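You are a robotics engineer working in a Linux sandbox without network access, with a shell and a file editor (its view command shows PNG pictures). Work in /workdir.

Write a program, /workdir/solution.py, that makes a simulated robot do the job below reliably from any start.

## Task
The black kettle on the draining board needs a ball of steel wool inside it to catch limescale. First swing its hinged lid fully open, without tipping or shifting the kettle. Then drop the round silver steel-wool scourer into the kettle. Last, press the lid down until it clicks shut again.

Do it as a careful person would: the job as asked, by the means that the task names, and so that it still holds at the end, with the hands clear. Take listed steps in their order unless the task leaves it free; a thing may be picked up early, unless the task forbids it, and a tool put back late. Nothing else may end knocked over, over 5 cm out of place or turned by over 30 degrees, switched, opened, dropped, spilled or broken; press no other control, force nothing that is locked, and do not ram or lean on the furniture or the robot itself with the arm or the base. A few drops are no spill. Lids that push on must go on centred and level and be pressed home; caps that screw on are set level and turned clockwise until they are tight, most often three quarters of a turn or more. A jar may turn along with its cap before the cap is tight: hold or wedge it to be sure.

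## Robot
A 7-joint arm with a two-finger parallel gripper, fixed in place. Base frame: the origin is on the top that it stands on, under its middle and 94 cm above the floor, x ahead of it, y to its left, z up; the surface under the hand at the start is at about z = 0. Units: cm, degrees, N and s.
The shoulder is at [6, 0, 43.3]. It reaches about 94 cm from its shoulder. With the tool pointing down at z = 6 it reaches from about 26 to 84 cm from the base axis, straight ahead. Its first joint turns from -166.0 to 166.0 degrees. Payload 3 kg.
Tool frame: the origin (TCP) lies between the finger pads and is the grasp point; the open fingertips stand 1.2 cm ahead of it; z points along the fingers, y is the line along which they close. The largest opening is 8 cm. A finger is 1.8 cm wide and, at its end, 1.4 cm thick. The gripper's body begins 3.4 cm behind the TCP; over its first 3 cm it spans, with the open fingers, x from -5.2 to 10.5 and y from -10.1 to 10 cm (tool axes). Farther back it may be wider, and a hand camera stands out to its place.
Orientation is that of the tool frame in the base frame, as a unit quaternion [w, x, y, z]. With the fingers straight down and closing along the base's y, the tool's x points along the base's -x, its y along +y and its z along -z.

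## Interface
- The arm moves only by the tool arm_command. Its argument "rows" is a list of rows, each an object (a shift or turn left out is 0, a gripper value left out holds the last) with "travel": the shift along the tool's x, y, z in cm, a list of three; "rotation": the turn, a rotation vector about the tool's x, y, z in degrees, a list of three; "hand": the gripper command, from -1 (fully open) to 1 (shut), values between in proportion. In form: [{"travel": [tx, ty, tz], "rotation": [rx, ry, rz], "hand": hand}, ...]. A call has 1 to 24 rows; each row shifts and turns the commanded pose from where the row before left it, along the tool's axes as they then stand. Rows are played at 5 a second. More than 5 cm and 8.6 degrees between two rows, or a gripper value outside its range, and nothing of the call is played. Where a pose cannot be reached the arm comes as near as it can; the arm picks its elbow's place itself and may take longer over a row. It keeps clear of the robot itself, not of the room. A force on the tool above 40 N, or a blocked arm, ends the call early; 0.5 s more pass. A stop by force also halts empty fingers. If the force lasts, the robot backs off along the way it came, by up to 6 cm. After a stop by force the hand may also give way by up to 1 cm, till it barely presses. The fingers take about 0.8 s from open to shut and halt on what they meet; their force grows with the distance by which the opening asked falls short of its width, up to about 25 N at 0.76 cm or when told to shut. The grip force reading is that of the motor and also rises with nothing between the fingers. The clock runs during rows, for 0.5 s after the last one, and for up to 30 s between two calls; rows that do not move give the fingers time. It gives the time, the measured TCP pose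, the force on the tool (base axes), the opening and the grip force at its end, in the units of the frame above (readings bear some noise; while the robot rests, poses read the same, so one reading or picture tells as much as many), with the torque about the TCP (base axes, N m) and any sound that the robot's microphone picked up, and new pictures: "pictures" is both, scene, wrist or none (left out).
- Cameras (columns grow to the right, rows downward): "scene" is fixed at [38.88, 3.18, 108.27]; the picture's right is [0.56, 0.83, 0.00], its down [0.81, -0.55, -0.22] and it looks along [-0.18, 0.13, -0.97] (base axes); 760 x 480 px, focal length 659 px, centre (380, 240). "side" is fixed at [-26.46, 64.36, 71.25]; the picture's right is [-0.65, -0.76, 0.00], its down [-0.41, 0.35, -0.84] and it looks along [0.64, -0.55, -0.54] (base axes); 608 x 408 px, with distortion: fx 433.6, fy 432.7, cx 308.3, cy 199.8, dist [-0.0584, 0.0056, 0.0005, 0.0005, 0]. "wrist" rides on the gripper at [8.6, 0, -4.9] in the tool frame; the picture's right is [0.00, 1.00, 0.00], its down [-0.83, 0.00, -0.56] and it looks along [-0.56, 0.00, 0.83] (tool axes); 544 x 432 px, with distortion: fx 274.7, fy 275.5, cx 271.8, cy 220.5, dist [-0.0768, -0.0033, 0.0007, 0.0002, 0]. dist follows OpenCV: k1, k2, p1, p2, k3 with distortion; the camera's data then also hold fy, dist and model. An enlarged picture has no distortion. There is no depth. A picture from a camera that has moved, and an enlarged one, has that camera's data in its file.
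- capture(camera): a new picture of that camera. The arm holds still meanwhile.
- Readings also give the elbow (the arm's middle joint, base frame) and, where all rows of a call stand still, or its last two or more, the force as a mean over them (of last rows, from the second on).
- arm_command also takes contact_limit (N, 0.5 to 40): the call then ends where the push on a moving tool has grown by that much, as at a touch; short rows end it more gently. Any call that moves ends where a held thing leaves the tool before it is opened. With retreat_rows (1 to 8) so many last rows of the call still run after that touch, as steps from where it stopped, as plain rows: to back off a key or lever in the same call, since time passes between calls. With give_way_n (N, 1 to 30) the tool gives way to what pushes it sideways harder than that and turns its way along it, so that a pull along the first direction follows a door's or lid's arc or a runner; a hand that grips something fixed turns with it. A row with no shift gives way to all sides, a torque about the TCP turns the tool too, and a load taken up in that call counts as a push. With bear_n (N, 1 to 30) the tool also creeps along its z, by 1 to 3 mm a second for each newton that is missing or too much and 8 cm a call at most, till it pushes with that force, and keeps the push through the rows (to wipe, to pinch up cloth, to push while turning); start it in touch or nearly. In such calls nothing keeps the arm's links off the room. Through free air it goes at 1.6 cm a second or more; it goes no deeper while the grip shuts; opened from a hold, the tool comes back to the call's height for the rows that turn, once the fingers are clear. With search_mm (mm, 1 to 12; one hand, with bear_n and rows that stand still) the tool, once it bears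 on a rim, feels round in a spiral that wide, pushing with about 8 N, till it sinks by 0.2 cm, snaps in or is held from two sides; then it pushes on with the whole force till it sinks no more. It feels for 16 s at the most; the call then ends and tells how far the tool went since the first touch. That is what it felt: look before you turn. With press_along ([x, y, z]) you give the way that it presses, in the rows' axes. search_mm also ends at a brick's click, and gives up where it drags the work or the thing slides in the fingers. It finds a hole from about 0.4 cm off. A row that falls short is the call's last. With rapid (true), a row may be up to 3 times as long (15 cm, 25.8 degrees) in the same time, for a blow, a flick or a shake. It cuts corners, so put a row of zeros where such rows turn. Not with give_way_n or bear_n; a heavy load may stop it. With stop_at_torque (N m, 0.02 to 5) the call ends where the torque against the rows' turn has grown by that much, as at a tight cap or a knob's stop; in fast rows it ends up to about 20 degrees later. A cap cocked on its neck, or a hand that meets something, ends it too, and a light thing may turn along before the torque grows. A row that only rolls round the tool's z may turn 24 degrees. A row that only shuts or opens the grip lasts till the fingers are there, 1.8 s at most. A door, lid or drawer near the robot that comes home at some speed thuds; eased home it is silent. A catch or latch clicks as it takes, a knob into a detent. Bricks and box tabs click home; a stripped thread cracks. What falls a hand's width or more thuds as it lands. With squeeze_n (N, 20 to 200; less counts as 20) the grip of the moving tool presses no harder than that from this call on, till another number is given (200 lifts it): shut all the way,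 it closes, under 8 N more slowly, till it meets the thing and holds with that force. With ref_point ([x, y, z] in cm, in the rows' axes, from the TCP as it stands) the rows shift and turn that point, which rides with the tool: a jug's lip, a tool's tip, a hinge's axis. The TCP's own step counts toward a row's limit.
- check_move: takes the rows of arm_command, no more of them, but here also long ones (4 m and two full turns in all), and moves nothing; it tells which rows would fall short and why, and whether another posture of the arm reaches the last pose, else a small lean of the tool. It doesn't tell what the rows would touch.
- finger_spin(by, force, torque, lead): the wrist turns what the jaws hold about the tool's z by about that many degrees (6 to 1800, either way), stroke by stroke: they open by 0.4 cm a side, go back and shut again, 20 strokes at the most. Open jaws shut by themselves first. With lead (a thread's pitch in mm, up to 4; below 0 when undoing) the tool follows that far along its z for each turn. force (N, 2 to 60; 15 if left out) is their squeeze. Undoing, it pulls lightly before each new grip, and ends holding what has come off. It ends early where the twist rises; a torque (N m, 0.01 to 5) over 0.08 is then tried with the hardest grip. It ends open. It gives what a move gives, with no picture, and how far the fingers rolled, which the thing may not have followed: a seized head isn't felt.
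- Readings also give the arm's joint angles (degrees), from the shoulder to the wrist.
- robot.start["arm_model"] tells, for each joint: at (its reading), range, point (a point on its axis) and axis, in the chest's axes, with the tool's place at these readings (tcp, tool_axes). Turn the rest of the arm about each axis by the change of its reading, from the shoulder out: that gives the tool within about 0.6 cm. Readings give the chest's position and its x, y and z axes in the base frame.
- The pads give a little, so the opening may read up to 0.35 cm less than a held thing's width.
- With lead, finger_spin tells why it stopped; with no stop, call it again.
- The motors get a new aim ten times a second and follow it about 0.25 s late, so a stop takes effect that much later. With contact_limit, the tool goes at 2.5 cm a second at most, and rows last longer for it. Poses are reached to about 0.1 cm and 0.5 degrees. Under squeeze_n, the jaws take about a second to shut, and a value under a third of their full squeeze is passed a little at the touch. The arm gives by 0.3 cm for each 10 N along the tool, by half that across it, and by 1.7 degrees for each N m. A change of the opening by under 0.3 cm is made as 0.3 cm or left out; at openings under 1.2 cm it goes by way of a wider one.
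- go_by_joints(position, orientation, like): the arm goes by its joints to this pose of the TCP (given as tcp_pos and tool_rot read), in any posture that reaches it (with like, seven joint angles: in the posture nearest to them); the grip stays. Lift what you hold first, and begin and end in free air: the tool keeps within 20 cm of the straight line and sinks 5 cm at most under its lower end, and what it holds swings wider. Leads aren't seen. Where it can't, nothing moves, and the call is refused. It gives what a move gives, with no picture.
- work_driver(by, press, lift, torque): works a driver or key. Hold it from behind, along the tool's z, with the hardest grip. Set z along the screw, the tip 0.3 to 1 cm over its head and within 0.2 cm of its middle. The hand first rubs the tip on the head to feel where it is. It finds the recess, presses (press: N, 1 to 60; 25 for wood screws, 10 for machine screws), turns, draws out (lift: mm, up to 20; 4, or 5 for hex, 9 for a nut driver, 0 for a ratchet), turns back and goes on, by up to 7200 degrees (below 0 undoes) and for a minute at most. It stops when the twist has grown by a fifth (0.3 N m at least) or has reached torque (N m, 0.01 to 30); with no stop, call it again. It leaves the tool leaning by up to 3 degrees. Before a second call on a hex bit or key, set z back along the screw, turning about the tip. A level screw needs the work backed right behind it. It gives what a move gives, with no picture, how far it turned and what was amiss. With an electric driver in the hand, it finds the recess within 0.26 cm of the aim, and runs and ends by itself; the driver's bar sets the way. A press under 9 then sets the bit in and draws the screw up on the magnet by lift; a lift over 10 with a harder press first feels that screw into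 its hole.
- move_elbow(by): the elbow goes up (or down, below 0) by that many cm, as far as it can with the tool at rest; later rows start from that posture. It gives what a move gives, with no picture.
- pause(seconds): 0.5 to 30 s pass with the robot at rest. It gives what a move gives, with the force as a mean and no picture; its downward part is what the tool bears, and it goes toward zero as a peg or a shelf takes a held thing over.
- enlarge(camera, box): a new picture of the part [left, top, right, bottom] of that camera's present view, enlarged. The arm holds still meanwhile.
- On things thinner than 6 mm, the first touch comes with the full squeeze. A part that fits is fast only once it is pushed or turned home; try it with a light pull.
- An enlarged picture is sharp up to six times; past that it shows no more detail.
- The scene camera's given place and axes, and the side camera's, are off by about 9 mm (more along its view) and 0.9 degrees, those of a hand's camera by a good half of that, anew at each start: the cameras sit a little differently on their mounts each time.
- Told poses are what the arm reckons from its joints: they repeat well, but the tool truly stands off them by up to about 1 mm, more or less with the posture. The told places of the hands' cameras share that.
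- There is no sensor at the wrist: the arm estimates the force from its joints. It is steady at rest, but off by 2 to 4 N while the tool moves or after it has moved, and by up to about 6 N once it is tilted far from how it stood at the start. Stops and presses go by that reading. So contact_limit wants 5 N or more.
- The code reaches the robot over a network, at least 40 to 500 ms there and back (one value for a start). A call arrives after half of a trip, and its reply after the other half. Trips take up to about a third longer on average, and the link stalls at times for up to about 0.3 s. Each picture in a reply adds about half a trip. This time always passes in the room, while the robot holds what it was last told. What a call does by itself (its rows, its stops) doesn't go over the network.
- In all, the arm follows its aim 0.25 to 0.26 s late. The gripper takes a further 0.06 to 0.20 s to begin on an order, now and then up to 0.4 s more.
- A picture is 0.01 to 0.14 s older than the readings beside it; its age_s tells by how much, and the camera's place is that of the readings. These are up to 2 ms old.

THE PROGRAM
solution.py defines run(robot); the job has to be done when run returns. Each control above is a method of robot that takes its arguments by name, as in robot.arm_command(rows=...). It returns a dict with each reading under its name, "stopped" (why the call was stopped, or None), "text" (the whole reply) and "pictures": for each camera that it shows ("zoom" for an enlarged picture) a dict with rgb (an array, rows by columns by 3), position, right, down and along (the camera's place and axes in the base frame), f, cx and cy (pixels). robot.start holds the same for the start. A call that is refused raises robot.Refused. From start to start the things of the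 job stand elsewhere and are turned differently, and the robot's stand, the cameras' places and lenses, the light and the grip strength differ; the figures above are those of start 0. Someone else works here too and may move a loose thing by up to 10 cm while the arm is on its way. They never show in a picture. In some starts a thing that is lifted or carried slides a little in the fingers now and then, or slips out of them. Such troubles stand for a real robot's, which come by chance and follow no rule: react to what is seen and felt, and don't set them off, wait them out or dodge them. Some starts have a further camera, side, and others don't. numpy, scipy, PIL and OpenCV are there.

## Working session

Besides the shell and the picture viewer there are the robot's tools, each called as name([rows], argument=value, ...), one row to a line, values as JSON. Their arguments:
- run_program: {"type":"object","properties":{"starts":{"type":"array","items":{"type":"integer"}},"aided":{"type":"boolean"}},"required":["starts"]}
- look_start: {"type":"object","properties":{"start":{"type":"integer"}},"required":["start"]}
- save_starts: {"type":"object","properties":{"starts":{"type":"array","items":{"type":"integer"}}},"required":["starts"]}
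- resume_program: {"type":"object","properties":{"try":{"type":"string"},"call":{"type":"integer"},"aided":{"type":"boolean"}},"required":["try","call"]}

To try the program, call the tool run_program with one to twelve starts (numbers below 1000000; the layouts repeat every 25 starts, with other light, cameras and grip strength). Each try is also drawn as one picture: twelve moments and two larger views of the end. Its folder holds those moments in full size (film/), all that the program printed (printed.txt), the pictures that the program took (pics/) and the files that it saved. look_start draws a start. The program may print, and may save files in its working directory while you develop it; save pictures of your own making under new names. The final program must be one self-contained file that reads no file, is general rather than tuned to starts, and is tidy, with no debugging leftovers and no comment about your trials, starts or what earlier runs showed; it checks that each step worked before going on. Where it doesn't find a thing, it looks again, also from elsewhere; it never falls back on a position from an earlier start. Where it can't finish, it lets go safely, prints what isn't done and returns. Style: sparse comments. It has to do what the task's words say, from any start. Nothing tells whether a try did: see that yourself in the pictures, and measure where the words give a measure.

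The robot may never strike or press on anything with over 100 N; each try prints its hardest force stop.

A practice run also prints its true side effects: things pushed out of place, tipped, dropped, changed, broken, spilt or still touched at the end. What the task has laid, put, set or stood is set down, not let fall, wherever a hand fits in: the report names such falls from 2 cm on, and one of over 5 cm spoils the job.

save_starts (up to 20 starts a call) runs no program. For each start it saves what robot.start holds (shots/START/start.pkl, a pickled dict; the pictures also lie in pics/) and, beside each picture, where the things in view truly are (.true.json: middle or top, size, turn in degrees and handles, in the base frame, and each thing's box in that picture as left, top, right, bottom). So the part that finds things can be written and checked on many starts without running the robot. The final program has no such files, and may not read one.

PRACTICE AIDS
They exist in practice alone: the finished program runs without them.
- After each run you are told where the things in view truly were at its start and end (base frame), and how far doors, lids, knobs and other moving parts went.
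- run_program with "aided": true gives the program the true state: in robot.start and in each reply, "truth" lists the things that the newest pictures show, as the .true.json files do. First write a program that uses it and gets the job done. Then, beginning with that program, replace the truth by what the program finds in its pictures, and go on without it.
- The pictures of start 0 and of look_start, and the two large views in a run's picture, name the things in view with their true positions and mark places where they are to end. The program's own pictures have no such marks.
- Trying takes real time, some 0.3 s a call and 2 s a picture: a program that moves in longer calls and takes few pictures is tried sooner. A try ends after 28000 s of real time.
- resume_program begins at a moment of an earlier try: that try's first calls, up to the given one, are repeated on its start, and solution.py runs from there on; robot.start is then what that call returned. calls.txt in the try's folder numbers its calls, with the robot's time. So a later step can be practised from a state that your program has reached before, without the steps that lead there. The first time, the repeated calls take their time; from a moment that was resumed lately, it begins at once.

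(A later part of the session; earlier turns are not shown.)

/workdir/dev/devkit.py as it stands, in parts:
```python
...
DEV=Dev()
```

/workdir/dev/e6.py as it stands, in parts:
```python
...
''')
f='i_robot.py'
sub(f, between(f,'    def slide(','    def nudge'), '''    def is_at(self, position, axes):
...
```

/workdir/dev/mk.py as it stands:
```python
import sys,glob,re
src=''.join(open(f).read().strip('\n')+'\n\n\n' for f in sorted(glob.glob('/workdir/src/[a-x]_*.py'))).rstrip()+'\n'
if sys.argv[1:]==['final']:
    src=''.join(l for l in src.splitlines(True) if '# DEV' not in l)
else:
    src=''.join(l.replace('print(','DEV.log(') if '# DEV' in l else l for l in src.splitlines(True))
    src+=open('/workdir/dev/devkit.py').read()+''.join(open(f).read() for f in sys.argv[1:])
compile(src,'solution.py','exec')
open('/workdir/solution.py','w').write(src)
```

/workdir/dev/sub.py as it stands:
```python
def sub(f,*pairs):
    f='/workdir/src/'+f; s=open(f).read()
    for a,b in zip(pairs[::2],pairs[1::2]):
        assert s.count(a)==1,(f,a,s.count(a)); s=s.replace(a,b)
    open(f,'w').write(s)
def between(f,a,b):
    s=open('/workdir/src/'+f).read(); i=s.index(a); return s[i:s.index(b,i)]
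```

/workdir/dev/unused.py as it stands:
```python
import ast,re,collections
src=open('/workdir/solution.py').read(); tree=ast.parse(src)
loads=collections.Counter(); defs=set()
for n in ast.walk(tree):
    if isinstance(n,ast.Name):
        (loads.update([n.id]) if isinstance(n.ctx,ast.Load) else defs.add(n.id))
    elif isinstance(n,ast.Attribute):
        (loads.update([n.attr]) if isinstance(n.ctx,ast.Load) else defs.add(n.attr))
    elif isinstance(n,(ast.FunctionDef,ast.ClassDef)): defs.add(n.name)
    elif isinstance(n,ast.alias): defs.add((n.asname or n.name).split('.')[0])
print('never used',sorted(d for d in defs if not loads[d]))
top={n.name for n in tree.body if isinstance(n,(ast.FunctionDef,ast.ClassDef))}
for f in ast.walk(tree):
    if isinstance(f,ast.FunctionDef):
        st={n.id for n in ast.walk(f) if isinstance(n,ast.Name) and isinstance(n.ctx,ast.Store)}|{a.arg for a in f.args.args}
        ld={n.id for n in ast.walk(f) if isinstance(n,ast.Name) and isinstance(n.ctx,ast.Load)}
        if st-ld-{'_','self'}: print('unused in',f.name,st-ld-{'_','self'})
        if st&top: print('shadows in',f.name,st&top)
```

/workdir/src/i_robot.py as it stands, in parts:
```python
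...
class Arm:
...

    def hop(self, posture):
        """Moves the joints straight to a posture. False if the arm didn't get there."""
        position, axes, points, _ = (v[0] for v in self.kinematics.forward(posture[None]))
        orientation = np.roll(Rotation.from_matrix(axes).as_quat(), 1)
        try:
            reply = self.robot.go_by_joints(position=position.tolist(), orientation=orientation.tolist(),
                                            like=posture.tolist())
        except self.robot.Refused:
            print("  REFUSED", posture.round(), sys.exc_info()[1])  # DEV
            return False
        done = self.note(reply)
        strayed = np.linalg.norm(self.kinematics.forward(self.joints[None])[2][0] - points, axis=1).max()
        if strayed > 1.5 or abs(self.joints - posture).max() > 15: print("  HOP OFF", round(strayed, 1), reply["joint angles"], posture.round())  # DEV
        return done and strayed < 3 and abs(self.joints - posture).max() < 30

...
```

resume_program(try="022_start134", call=101, aided=true)

```text
start 134: the program ran to its end; ended at 161 s after 6 calls; force stops 0; side effects: steel scourer is still touched; picture: runs/027_start134/film.png
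truly, at the start (base frame, cm): kettle lid middle [3.0, -31.3, 19.9], turned to -0.0 degrees (shut 0.0, open 82.0); steel scourer middle [27.8, -29.1, 1.8], turned 1.0 degrees; kettle middle [1.6, -33.7, 9.8], turned -118.0 degrees; kitchen light switch middle [30.1, -31.4, 34.1], turned to 5.0 degrees (shut -5.0, open 5.0); kettle switch middle [-8.0, -31.3, 2.2], turned to -0.0 degrees (shut 0.0, open 14.0)
truly, at the end (base frame, cm): kettle lid middle [0.6, -35.7, 25.6], turned to 82.0 degrees (shut 0.0, open 82.0); steel scourer middle [3.3, -30.0, 36.1], turned 106.0 degrees; kettle middle [1.6, -33.8, 9.8], turned -118.0 degrees; kitchen light switch middle [30.1, -31.4, 34.1], turned to 5.0 degrees (shut -5.0, open 5.0); kettle switch middle [-8.1, -31.3, 2.2], turned to 0.0 degrees (shut 0.0, open 14.0); washing-up liquid bottle flip lid middle [29.9, -1.9, 20.6], turned to 176.0 degrees (shut 0.0, open 185.0); washing-up liquid bottle cap middle [31.7, 0.3, 20.3], turned -39.0 degrees
truly, parts that move: kettle lid turns from 0 (shut) to 82 (open) degrees: -0 at the start, -0 to 82 on the way, 82 at the end; kitchen light switch turns from -5 (shut) to 5 (open) degrees: 5 at the start, 5 to 5 on the way, 5 at the end; kettle switch turns from 0 (shut) to 14 (open) degrees: -0 at the start, -0 to -0 on the way, 0 at the end; washing-up liquid bottle flip lid turns from 0 (shut) to 185 (open) degrees: 176 at the start, 176 to 176 on the way, 176 at the end; tap lever turns from 0 (shut) to 26 (open) degrees: -0 at the start, -0 to -0 on the way, -0 at the end; tap temperature swivel turns from -45 (shut) to 45 (open) degrees: 0 at the start, 0 to 0 on the way, 0 at the end
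from [-59.6 -43.6  29.8 170.1  -0.9  63.9   1.6] [ 22.77 -17.83  32.76]
direct False
0.25 True [-64. -44.  20. 168.  -2.  66. -27.] [ 20.  -20.9  34.3]
0.5 True [-72. -44.  12. 166.  -1.  68. -57.] [ 16.3 -23.5  36. ]
0.75 True [-82. -45.   7. 165.   2.  70. -88.] [ 12.  -25.3  37.4]
1.0 True [ -85.  -45.   -5.  163.   -0.   72. -116.] [  7.  -26.3  38.8]
on True [ -85.  -42.  -10.  165.   -8.   59. -149.]
  REFUSED [ -88.  -45.   -2.  163.    2.   72. -118.] it found no way there; nothing moved
```

```bash
cd /workdir/dev; python3 - <<'E'
from sub import *
sub('i_robot.py',
'''    def hop(self, posture):
        """Moves the joints straight to a posture. False if the arm didn't get there."""
''','''    def hop(self, posture, splits=2):
        """Moves the joints straight to a posture, in halves if that is refused. False if the arm didn't get there."""
''',
'''sys.exc_info()[1])  # DEV
            return False
''','''sys.exc_info()[1])  # DEV
            return splits > 0 and self.hop((self.joints + posture) / 2, splits - 1) and self.hop(posture, splits - 1)
''')
E
timeout 560 python3 t_pick.py
```

```text
6 [14.5 29.6] wall 13.5 r 31 plate 7.0 kettle 32.0 bottle [14] | tier 0 1.3 views 8 [-142   -1   -3    0   35   -5    1    5   -8]
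9 [ 27.8 -29.1] wall 4.5 r 36 plate 20.0 kettle 17.0 bottle [30] | tier 0 1.4 views 8 [-43  -8  -4  -1  36 -10  -4  15  -5]
20 [26.  60.2] wall 13.7 r 63 plate 39.0 kettle 17.0 bottle [9] | tier 0 1.5 views 8 [119 -19   3  -1  33  -6  -4  -8  -1]
168 fails 0 time 3.2
```

```bash
cd /workdir/dev; OMP_NUM_THREADS=1 timeout 570 python3 t_plan.py 2>&1 | grep -E "FAIL|#|Error|Traceback" | cut -c1-260; python3 mk.py final; cd ..; awk 'length>120 {print FNR": "length}' solution.py; python3 dev/unused.py; grep -c DEV solution.py; cp solution.py /tmp/final_028.py
```

```text
13 open FAIL0 | top [-1.  0. 44.] | pick r2 [-96 -15  -2   0  31   5   1   5  -3] g3.4 q5 7 d17 | drop r2 [155   6  21  28] g3.0 q5 -26 d5 | press r2 [  0 -14  -1] g3.3 q5 -7 d18 t14.4
19 open FAIL0 | top [-3. -1. 42.] | pick r1 [-122    0    0    0   31   -2    2    1    0] g4.7 q5 -1 d14 | drop r1 [ 25 -28   1  23] g3.4 q5 -2 d10 | press r1 [18  6  1] g4.6 q5 -7 d19 t13.3
never used ['_', '__init__', 'run']
0
```

run_program(starts=[161,162,163,164,165,166,167,168,169,170,171,172], aided=false)

```text
start 161: the program ran to its end; ended at 196 s after 105 calls; force stops 0; side effects: none; picture: runs/028_start161/film.png
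truly, at the start (base frame, cm): kettle lid middle [40.1, 8.0, 19.9], turned to -0.0 degrees (shut 0.0, open 82.0); steel scourer middle [31.7, 41.7, 1.8], turned 37.0 degrees; kettle middle [41.4, 10.5, 9.8], turned 64.0 degrees; kitchen light switch middle [58.4, -3.1, 34.1], turned to 5.0 degrees (shut -5.0, open 5.0); kettle switch middle [51.1, 8.3, 2.2], turned to -0.0 degrees (shut 0.0, open 14.0)
truly, at the end (base frame, cm): kettle lid middle [40.3, 7.9, 19.9], turned to -0.0 degrees (shut 0.0, open 82.0); steel scourer middle [42.1, 9.6, 5.9], turned 27.0 degrees; kettle middle [41.6, 10.4, 9.8], turned 63.0 degrees; kitchen light switch middle [58.4, -3.1, 34.1], turned to 5.0 degrees (shut -5.0, open 5.0); kettle switch middle [51.3, 8.1, 2.2], turned to 0.0 degrees (shut 0.0, open 14.0); washing-up liquid bottle flip lid middle [60.6, 37.2, 20.6], turned to 176.0 degrees (shut 0.0, open 185.0); washing-up liquid bottle cap middle [62.4, 39.4, 20.3], turned -39.0 degrees
truly, parts that move: kettle lid turns from 0 (shut) to 82 (open) degrees: -0 at the start, -0 to 82 on the way, -0 at the end; kitchen light switch turns from -5 (shut) to 5 (open) degrees: 5 at the start, 5 to 5 on the way, 5 at the end; kettle switch turns from 0 (shut) to 14 (open) degrees: -0 at the start, -0 to -0 on the way, 0 at the end; washing-up liquid bottle flip lid turns from 0 (shut) to 185 (open) degrees: 176 at the start, 176 to 176 on the way, 176 at the end; tap lever turns from 0 (shut) to 26 (open) degrees: -0 at the start, -0 to -0 on the way, -0 at the end; tap temperature swivel turns from -45 (shut) to 45 (open) degrees: 0 at the start, 0 to 0 on the way, 0 at the end

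start 162: the simulator could not run this start; take another

start 163: the program ran to its end; ended at 218 s after 93 calls; force stops 0; side effects: none; picture: runs/028_start163/film.png
truly, at the start (base frame, cm): kettle lid middle [34.9, 21.5, 19.9], turned to -0.0 degrees (shut 0.0, open 82.0); steel scourer middle [2.6, 29.5, 1.8], turned -25.0 degrees; kettle middle [32.8, 19.6, 9.8], turned -136.0 degrees; kitchen light switch middle [43.5, 39.1, 34.1], turned to 5.0 degrees (shut -5.0, open 5.0); washing-up liquid bottle flip lid middle [16.6, 53.9, 20.6], turned to 176.0 degrees (shut 0.0, open 185.0)
truly, at the end (base frame, cm): kettle lid middle [34.7, 21.7, 19.9], turned to -0.0 degrees (shut 0.0, open 82.0); steel scourer middle [35.2, 21.3, 5.9], turned 11.0 degrees; kettle middle [32.8, 19.6, 9.8], turned -131.0 degrees; kitchen light switch middle [43.5, 39.1, 34.1], turned to 5.0 degrees (shut -5.0, open 5.0); kettle switch middle [24.0, 24.2, 2.2], turned to 0.0 degrees (shut 0.0, open 14.0); washing-up liquid bottle flip lid middle [16.6, 53.9, 20.6], turned to 176.0 degrees (shut 0.0, open 185.0); washing-up liquid bottle cap middle [16.3, 56.8, 20.3], turned 6.0 degrees
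truly, parts that move: kettle lid turns from 0 (shut) to 82 (open) degrees: -0 at the start, -0 to 82 on the way, -0 at the end; kitchen light switch turns from -5 (shut) to 5 (open) degrees: 5 at the start, 5 to 5 on the way, 5 at the end; washing-up liquid bottle flip lid turns from 0 (shut) to 185 (open) degrees: 176 at the start, 176 to 176 on the way, 176 at the end; kettle switch turns from 0 (shut) to 14 (open) degrees: -0 at the start, -0 to -0 on the way, 0 at the end

start 164: the program ran to its end; ended at 167 s after 86 calls; force stops 0; side effects: none; picture: runs/028_start164/film.png
truly, at the start (base frame, cm): kettle lid middle [41.2, -0.4, 19.9], turned to -0.0 degrees (shut 0.0, open 82.0); steel scourer middle [38.0, 49.8, 1.8], turned -44.0 degrees; kettle middle [39.4, 1.7, 9.8], turned 133.0 degrees; kitchen light switch middle [58.4, -3.1, 34.1], turned to 5.0 degrees (shut -5.0, open 5.0)
truly, at the end (base frame, cm): kettle lid middle [41.1, -0.3, 19.9], turned to -0.0 degrees (shut 0.0, open 82.0); steel scourer middle [41.9, -1.0, 6.0], turned 141.0 degrees; kettle middle [39.3, 1.8, 9.8], turned 132.0 degrees; kitchen light switch middle [58.4, -3.1, 34.1], turned to 5.0 degrees (shut -5.0, open 5.0); kettle switch middle [44.9, 10.1, 2.2], turned to 0.0 degrees (shut 0.0, open 14.0)
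truly, parts that move: kettle lid turns from 0 (shut) to 82 (open) degrees: -0 at the start, -0 to 82 on the way, -0 at the end; kitchen light switch turns from -5 (shut) to 5 (open) degrees: 5 at the start, 5 to 5 on the way, 5 at the end; kettle switch turns from 0 (shut) to 14 (open) degrees: -0 at the start, -0 to -0 on the way, 0 at the end; washing-up liquid bottle flip lid turns from 0 (shut) to 185 (open) degrees: 176 at the start, 176 to 176 on the way, 176 at the end; tap lever turns from 0 (shut) to 26 (open) degrees: -0 at the start, -0 to -0 on the way, -0 at the end; tap spout turns from -75 (shut) to 75 (open) degrees: -27.8 at the start, -27.8 to -27.8 on the way, -27.8 at the end; tap temperature swivel turns from -45 (shut) to 45 (open) degrees: 0 at the start, 0 to 0 on the way, 0 at the end

start 165: the program ran to its end; ended at 178 s after 100 calls; force stops 0; side effects: none; picture: runs/028_start165/film.png
truly, at the start (base frame, cm): kettle lid middle [0.6, -31.4, 19.9], turned to -0.0 degrees (shut 0.0, open 82.0); steel scourer middle [34.8, -14.6, 1.8], turned 12.0 degrees; kettle middle [1.2, -34.1, 9.8], turned -77.0 degrees; kitchen light switch middle [37.2, -24.3, 34.1], turned to 5.0 degrees (shut -5.0, open 5.0); kettle switch middle [-7.7, -38.6, 2.2], turned to -0.0 degrees (shut 0.0, open 14.0)
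truly, at the end (base frame, cm): kettle lid middle [0.8, -31.3, 19.9], turned to -0.0 degrees (shut 0.0, open 82.0); steel scourer middle [0.6, -30.9, 6.0], turned 140.0 degrees; kettle middle [1.3, -34.0, 9.8], turned -79.0 degrees; kettle switch middle [-7.8, -38.2, 2.2], turned to 0.0 degrees (shut 0.0, open 14.0); kitchen light switch middle [37.2, -24.3, 34.1], turned to 5.0 degrees (shut -5.0, open 5.0)
truly, parts that move: kettle lid turns from 0 (shut) to 82 (open) degrees: -0 at the start, -0 to 82 on the way, -0 at the end; kitchen light switch turns from -5 (shut) to 5 (open) degrees: 5 at the start, 5 to 5 on the way, 5 at the end; kettle switch turns from 0 (shut) to 14 (open) degrees: -0 at the start, -0 to -0 on the way, 0 at the end; washing-up liquid bottle flip lid turns from 0 (shut) to 185 (open) degrees: 176 at the start, 176 to 176 on the way, 176 at the end; tap lever turns from 0 (shut) to 26 (open) degrees: -0 at the start, -0 to -0 on the way, -0 at the end; tap temperature swivel turns from -45 (shut) to 45 (open) degrees: 0 at the start, 0 to 0 on the way, 0 at the end; tap spout turns from -75 (shut) to 75 (open) degrees: -27.8 at the start, -27.8 to -27.8 on the way, -27.8 at the end

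start 166: the program ran to its end; ended at 135 s after 80 calls; force stops 0; side effects: none; picture: runs/028_start166/film.png
truly, at the start (base frame, cm): kettle lid middle [23.0, 24.2, 19.9], turned to -0.0 degrees (shut 0.0, open 82.0); steel scourer middle [22.4, 38.2, 1.8], turned -91.0 degrees; kettle middle [25.8, 24.3, 9.8], turned 3.0 degrees; washing-up liquid bottle flip lid middle [16.6, 56.5, 20.6], turned to 176.0 degrees (shut 0.0, open 185.0); washing-up liquid bottle cap middle [16.3, 59.4, 20.3], turned 6.0 degrees; kitchen light switch middle [43.5, 39.1, 34.1], turned to 5.0 degrees (shut -5.0, open 5.0)
truly, at the end (base frame, cm): kettle lid middle [22.9, 24.2, 19.9], turned to -0.0 degrees (shut 0.0, open 82.0); steel scourer middle [24.4, 23.3, 5.9], turned -35.0 degrees; kettle middle [25.7, 24.3, 9.8], turned 3.0 degrees; kitchen light switch middle [43.5, 39.1, 34.1], turned to 5.0 degrees (shut -5.0, open 5.0); kettle switch middle [28.7, 14.8, 2.2], turned to 0.0 degrees (shut 0.0, open 14.0); washing-up liquid bottle flip lid middle [16.6, 56.5, 20.6], turned to 176.0 degrees (shut 0.0, open 185.0); washing-up liquid bottle cap middle [16.3, 59.4, 20.3], turned 6.0 degrees; washing-up liquid bottle middle [16.3, 59.4, 10.2], turned 6.0 degrees
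truly, parts that move: kettle lid turns from 0 (shut) to 82 (open) degrees: -0 at the start, -0 to 82 on the way, -0 at the end; washing-up liquid bottle flip lid turns from 0 (shut) to 185 (open) degrees: 176 at the start, 176 to 176 on the way, 176 at the end; kitchen light switch turns from -5 (shut) to 5 (open) degrees: 5 at the start, 5 to 5 on the way, 5 at the end; kettle switch turns from 0 (shut) to 14 (open) degrees: -0 at the start, -0 to -0 on the way, 0 at the end; tap lever turns from 0 (shut) to 26 (open) degrees: -0 at the start, -0 to -0 on the way, -0 at the end; tap temperature swivel turns from -45 (shut) to 45 (open) degrees: 0 at the start, 0 to 0 on the way, 0 at the end

start 167: the program ran to its end; ended at 177 s after 105 calls; force stops 0; side effects: none; picture: runs/028_start167/film.png
truly, at the start (base frame, cm): kettle lid middle [23.7, 33.3, 19.9], turned to -0.0 degrees (shut 0.0, open 82.0); steel scourer middle [11.4, 61.8, 1.8], turned 2.0 degrees; kettle middle [26.5, 33.9, 9.8], turned 13.0 degrees; washing-up liquid bottle flip lid middle [1.1, 64.7, 20.6], turned to 176.0 degrees (shut 0.0, open 185.0); washing-up liquid bottle cap middle [0.8, 67.6, 20.3], turned 6.0 degrees; kitchen light switch middle [38.5, 44.1, 34.1], turned to 5.0 degrees (shut -5.0, open 5.0)
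truly, at the end (base frame, cm): kettle lid middle [23.7, 33.3, 19.9], turned to -0.0 degrees (shut 0.0, open 82.0); steel scourer middle [23.1, 32.8, 6.0], turned 128.0 degrees; kettle middle [26.4, 33.9, 9.8], turned 13.0 degrees; kitchen light switch middle [38.5, 44.1, 34.1], turned to 5.0 degrees (shut -5.0, open 5.0); kettle switch middle [31.0, 25.0, 2.2], turned to 0.0 degrees (shut 0.0, open 14.0); washing-up liquid bottle flip lid middle [1.1, 64.7, 20.6], turned to 176.0 degrees (shut 0.0, open 185.0); washing-up liquid bottle cap middle [0.8, 67.6, 20.3], turned 6.0 degrees
truly, parts that move: kettle lid turns from 0 (shut) to 82 (open) degrees: -0 at the start, -0 to 82 on the way, -0 at the end; washing-up liquid bottle flip lid turns from 0 (shut) to 185 (open) degrees: 176 at the start, 176 to 176 on the way, 176 at the end; kitchen light switch turns from -5 (shut) to 5 (open) degrees: 5 at the start, 5 to 5 on the way, 5 at the end; kettle switch turns from 0 (shut) to 14 (open) degrees: -0 at the start, -0 to -0 on the way, 0 at the end; tap lever turns from 0 (shut) to 26 (open) degrees: -0 at the start, -0 to -0 on the way, -0 at the end; tap temperature swivel turns from -45 (shut) to 45 (open) degrees: 0 at the start, 0 to 0 on the way, 0 at the end; tap spout turns from -75 (shut) to 75 (open) degrees: -27.8 at the start, -27.8 to -27.8 on the way, -27.8 at the end

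start 168: the program ran to its end; ended at 177 s after 109 calls; force stops 0; side effects: none; picture: runs/028_start168/film.png
truly, at the start (base frame, cm): kettle lid middle [59.6, 17.7, 19.9], turned to -0.0 degrees (shut 0.0, open 82.0); steel scourer middle [37.8, 50.8, 1.8], turned 44.0 degrees; kettle middle [56.9, 18.4, 9.8], turned 166.0 degrees; kitchen light switch middle [58.4, -3.1, 34.1], turned to 5.0 degrees (shut -5.0, open 5.0); washing-up liquid bottle flip lid middle [59.9, 36.5, 20.6], turned to 176.0 degrees (shut 0.0, open 185.0); washing-up liquid bottle cap middle [61.7, 38.7, 20.3], turned -39.0 degrees
truly, at the end (base frame, cm): kettle lid middle [59.8, 17.7, 19.9], turned to -0.0 degrees (shut 0.0, open 82.0); steel scourer middle [60.6, 17.6, 6.0], turned -20.0 degrees; kettle middle [57.0, 18.4, 9.8], turned 167.0 degrees; kitchen light switch middle [58.4, -3.1, 34.1], turned to 5.0 degrees (shut -5.0, open 5.0); washing-up liquid bottle flip lid middle [59.9, 36.5, 20.6], turned to 176.0 degrees (shut 0.0, open 185.0); washing-up liquid bottle cap middle [61.7, 38.7, 20.3], turned -39.0 degrees; tap lever middle [82.2, 39.9, 31.0], turned to -0.0 degrees (shut 0.0, open 26.0); tap temperature swivel middle [84.2, 38.0, 30.5], turned to 0.0 degrees (shut -45.0, open 45.0); washing-up liquid bottle middle [61.7, 38.7, 10.2], turned -39.0 degrees; kettle switch middle [56.9, 28.4, 2.2], turned to 0.0 degrees (shut 0.0, open 14.0); tap spout middle [84.1, 46.2, 19.8], turned to -27.8 degrees (shut -75.0, open 75.0)
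truly, parts that move: kettle lid turns from 0 (shut) to 82 (open) degrees: -0 at the start, -0 to 82 on the way, -0 at the end; kitchen light switch turns from -5 (shut) to 5 (open) degrees: 5 at the start, 5 to 5 on the way, 5 at the end; washing-up liquid bottle flip lid turns from 0 (shut) to 185 (open) degrees: 176 at the start, 176 to 176 on the way, 176 at the end; tap lever turns from 0 (shut) to 26 (open) degrees: -0 at the start, -0 to -0 on the way, -0 at the end; tap temperature swivel turns from -45 (shut) to 45 (open) degrees: 0 at the start, 0 to 0 on the way, 0 at the end; kettle switch turns from 0 (shut) to 14 (open) degrees: -0 at the start, -0 to -0 on the way, 0 at the end; tap spout turns from -75 (shut) to 75 (open) degrees: -27.8 at the start, -27.8 to -27.8 on the way, -27.8 at the end

start 169: the program ran to its end; ended at 261 s after 104 calls; force stops 0; side effects: none; picture: runs/028_start169/film.png
truly, at the start (base frame, cm): kettle lid middle [29.0, 17.8, 19.9], turned to -0.0 degrees (shut 0.0, open 82.0); steel scourer middle [8.2, 34.9, 1.8], turned 2.0 degrees; kettle middle [30.0, 15.2, 9.8], turned -67.0 degrees; kitchen light switch middle [43.5, 39.1, 34.1], turned to 5.0 degrees (shut -5.0, open 5.0)
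truly, at the end (base frame, cm): kettle lid middle [28.8, 17.7, 19.9], turned to -0.0 degrees (shut 0.0, open 82.0); steel scourer middle [26.3, 19.3, 5.9], turned 176.0 degrees; kettle middle [29.9, 15.1, 9.8], turned -68.0 degrees; kitchen light switch middle [43.5, 39.1, 34.1], turned to 5.0 degrees (shut -5.0, open 5.0); kettle switch middle [21.8, 9.2, 2.2], turned to 0.0 degrees (shut 0.0, open 14.0)
truly, parts that move: kettle lid turns from 0 (shut) to 82 (open) degrees: -0 at the start, -0 to 82 on the way, -0 at the end; kitchen light switch turns from -5 (shut) to 5 (open) degrees: 5 at the start, 5 to 5 on the way, 5 at the end; kettle switch turns from 0 (shut) to 14 (open) degrees: -0 at the start, -0 to -0 on the way, 0 at the end; washing-up liquid bottle flip lid turns from 0 (shut) to 185 (open) degrees: 176 at the start, 176 to 176 on the way, 176 at the end

start 170: the program ran to its end; ended at 179 s after 109 calls; force stops 0; side effects: none; picture: runs/028_start170/film.png
truly, at the start (base frame, cm): kettle lid middle [12.5, 39.7, 19.9], turned to -0.0 degrees (shut 0.0, open 82.0); steel scourer middle [27.5, 52.5, 1.8], turned -99.0 degrees; kettle middle [12.4, 36.9, 9.8], turned -90.0 degrees; kitchen light switch middle [38.5, 44.1, 34.1], turned to 5.0 degrees (shut -5.0, open 5.0); washing-up liquid bottle flip lid middle [21.9, 64.7, 20.6], turned to 176.0 degrees (shut 0.0, open 185.0); washing-up liquid bottle cap middle [21.6, 67.6, 20.3], turned 6.0 degrees; kettle switch middle [2.7, 34.5, 2.2], turned to -0.0 degrees (shut 0.0, open 14.0)
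truly, at the end (base frame, cm): kettle lid middle [12.4, 39.7, 19.9], turned to -0.0 degrees (shut 0.0, open 82.0); steel scourer middle [11.8, 40.1, 5.9], turned -30.0 degrees; kettle middle [12.4, 36.9, 9.8], turned -90.0 degrees; kitchen light switch middle [38.5, 44.1, 34.1], turned to 5.0 degrees (shut -5.0, open 5.0); washing-up liquid bottle flip lid middle [21.9, 64.7, 20.6], turned to 176.0 degrees (shut 0.0, open 185.0); washing-up liquid bottle cap middle [21.6, 67.6, 20.3], turned 6.0 degrees; kettle switch middle [2.7, 34.4, 2.2], turned to 0.0 degrees (shut 0.0, open 14.0); washing-up liquid bottle middle [21.6, 67.6, 10.2], turned 6.0 degrees
truly, parts that move: kettle lid turns from 0 (shut) to 82 (open) degrees: -0 at the start, -0 to 82 on the way, -0 at the end; kitchen light switch turns from -5 (shut) to 5 (open) degrees: 5 at the start, 5 to 5 on the way, 5 at the end; washing-up liquid bottle flip lid turns from 0 (shut) to 185 (open) degrees: 176 at the start, 176 to 176 on the way, 176 at the end; kettle switch turns from 0 (shut) to 14 (open) degrees: -0 at the start, -0 to -0 on the way, 0 at the end; tap spout turns from -75 (shut) to 75 (open) degrees: -27.8 at the start, -27.8 to -27.8 on the way, -27.8 at the end

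start 171: the program ran to its end; ended at 168 s after 105 calls; force stops 0; side effects: none; picture: runs/028_start171/film.png
truly, at the start (base frame, cm): kettle lid middle [7.5, -30.6, 19.9], turned to -0.0 degrees (shut 0.0, open 82.0); steel scourer middle [28.0, 9.0, 1.8], turned -77.0 degrees; kettle middle [4.8, -30.1, 9.8], turned 171.0 degrees; washing-up liquid bottle cap middle [36.3, -16.3, 20.3], turned -84.0 degrees; washing-up liquid bottle flip lid middle [33.4, -16.6, 20.6], turned to 176.0 degrees (shut 0.0, open 185.0); kitchen light switch middle [29.1, -43.5, 34.1], turned to 5.0 degrees (shut -5.0, open 5.0); washing-up liquid bottle middle [36.3, -16.3, 10.2], turned -84.0 degrees; tap lever middle [76.4, -30.0, 31.0], turned to -0.0 degrees (shut 0.0, open 26.0); tap temperature swivel middle [76.4, -32.7, 30.5], turned to 0.0 degrees (shut -45.0, open 45.0)
truly, at the end (base frame, cm): kettle lid middle [7.5, -30.5, 19.9], turned to -0.0 degrees (shut 0.0, open 82.0); steel scourer middle [6.9, -29.9, 6.0], turned 85.0 degrees; kettle middle [4.7, -30.0, 9.8], turned 171.0 degrees; kitchen light switch middle [29.1, -43.5, 34.1], turned to 5.0 degrees (shut -5.0, open 5.0); washing-up liquid bottle flip lid middle [33.4, -16.6, 20.6], turned to 176.0 degrees (shut 0.0, open 185.0); kettle switch middle [3.9, -20.1, 2.2], turned to 0.0 degrees (shut 0.0, open 14.0); washing-up liquid bottle cap middle [36.3, -16.3, 20.3], turned -84.0 degrees; washing-up liquid bottle middle [36.3, -16.3, 10.2], turned -84.0 degrees
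truly, parts that move: kettle lid turns from 0 (shut) to 82 (open) degrees: -0 at the start, -0 to 81.8 on the way, -0 at the end; washing-up liquid bottle flip lid turns from 0 (shut) to 185 (open) degrees: 176 at the start, 176 to 176 on the way, 176 at the end; kitchen light switch turns from -5 (shut) to 5 (open) degrees: 5 at the start, 5 to 5 on the way, 5 at the end; tap lever turns from 0 (shut) to 26 (open) degrees: -0 at the start, -0 to -0 on the way, -0 at the end; tap temperature swivel turns from -45 (shut) to 45 (open) degrees: 0 at the start, 0 to 0 on the way, 0 at the end; kettle switch turns from 0 (shut) to 14 (open) degrees: -0 at the start, -0 to -0 on the way, 0 at the end

start 172: the program ran to its end; ended at 189 s after 115 calls; force stops 0; side effects: none; picture: runs/028_start172/film.png
truly, at the start (base frame, cm): kettle lid middle [7.6, -33.9, 19.9], turned to -0.0 degrees (shut 0.0, open 82.0); steel scourer middle [53.6, 4.4, 1.8], turned 144.0 degrees; kettle middle [7.7, -31.1, 9.8], turned 90.0 degrees; kitchen light switch middle [29.1, -43.5, 34.1], turned to 5.0 degrees (shut -5.0, open 5.0)
truly, at the end (base frame, cm): kettle lid middle [7.7, -33.9, 19.9], turned to -0.0 degrees (shut 0.0, open 82.0); steel scourer middle [8.5, -35.0, 6.0], turned 127.0 degrees; kettle middle [7.8, -31.1, 9.8], turned 89.0 degrees; kitchen light switch middle [29.1, -43.5, 34.1], turned to 5.0 degrees (shut -5.0, open 5.0); kettle switch middle [17.5, -28.8, 2.2], turned to 0.0 degrees (shut 0.0, open 14.0)
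truly, parts that move: kettle lid turns from 0 (shut) to 82 (open) degrees: -0 at the start, -0 to 82 on the way, -0 at the end; kitchen light switch turns from -5 (shut) to 5 (open) degrees: 5 at the start, 5 to 5 on the way, 5 at the end; kettle switch turns from 0 (shut) to 14 (open) degrees: -0 at the start, -0 to -0 on the way, 0 at the end; washing-up liquid bottle flip lid turns from 0 (shut) to 185 (open) degrees: 176 at the start, 176 to 176 on the way, 176 at the end; tap lever turns from 0 (shut) to 26 (open) degrees: -0 at the start, -0 to -0 on the way, -0 at the end; tap temperature swivel turns from -45 (shut) to 45 (open) degrees: 0 at the start, 0 to 0 on the way, 0 at the end; tap spout turns from -75 (shut) to 75 (open) degrees: -27.8 at the start, -27.8 to -27.8 on the way, -27.8 at the end
```

```bash
cd /workdir; cmp solution.py runs/028_start161/solution.py && echo same; ls runs | tail -15; for d in runs/028_*; do echo "== $d"; cat $d/printed.txt; done; ls runs/028_start163; wc solution.py
```

```text
same
024_start101
025_start101
026_start134
027_start134
028_start161
028_start163
028_start164
028_start165
028_start166
028_start167
028_start168
028_start169
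028_start170
028_start171
028_start172
== runs/028_start161
== runs/028_start163
== runs/028_start164
== runs/028_start165
== runs/028_start166
== runs/028_start167
== runs/028_start168
== runs/028_start169
== runs/028_start170
== runs/028_start171
== runs/028_start172
calls.txt
film
film.png
pics
printed.txt
solution.py
 1471  8208 71612 solution.py
```

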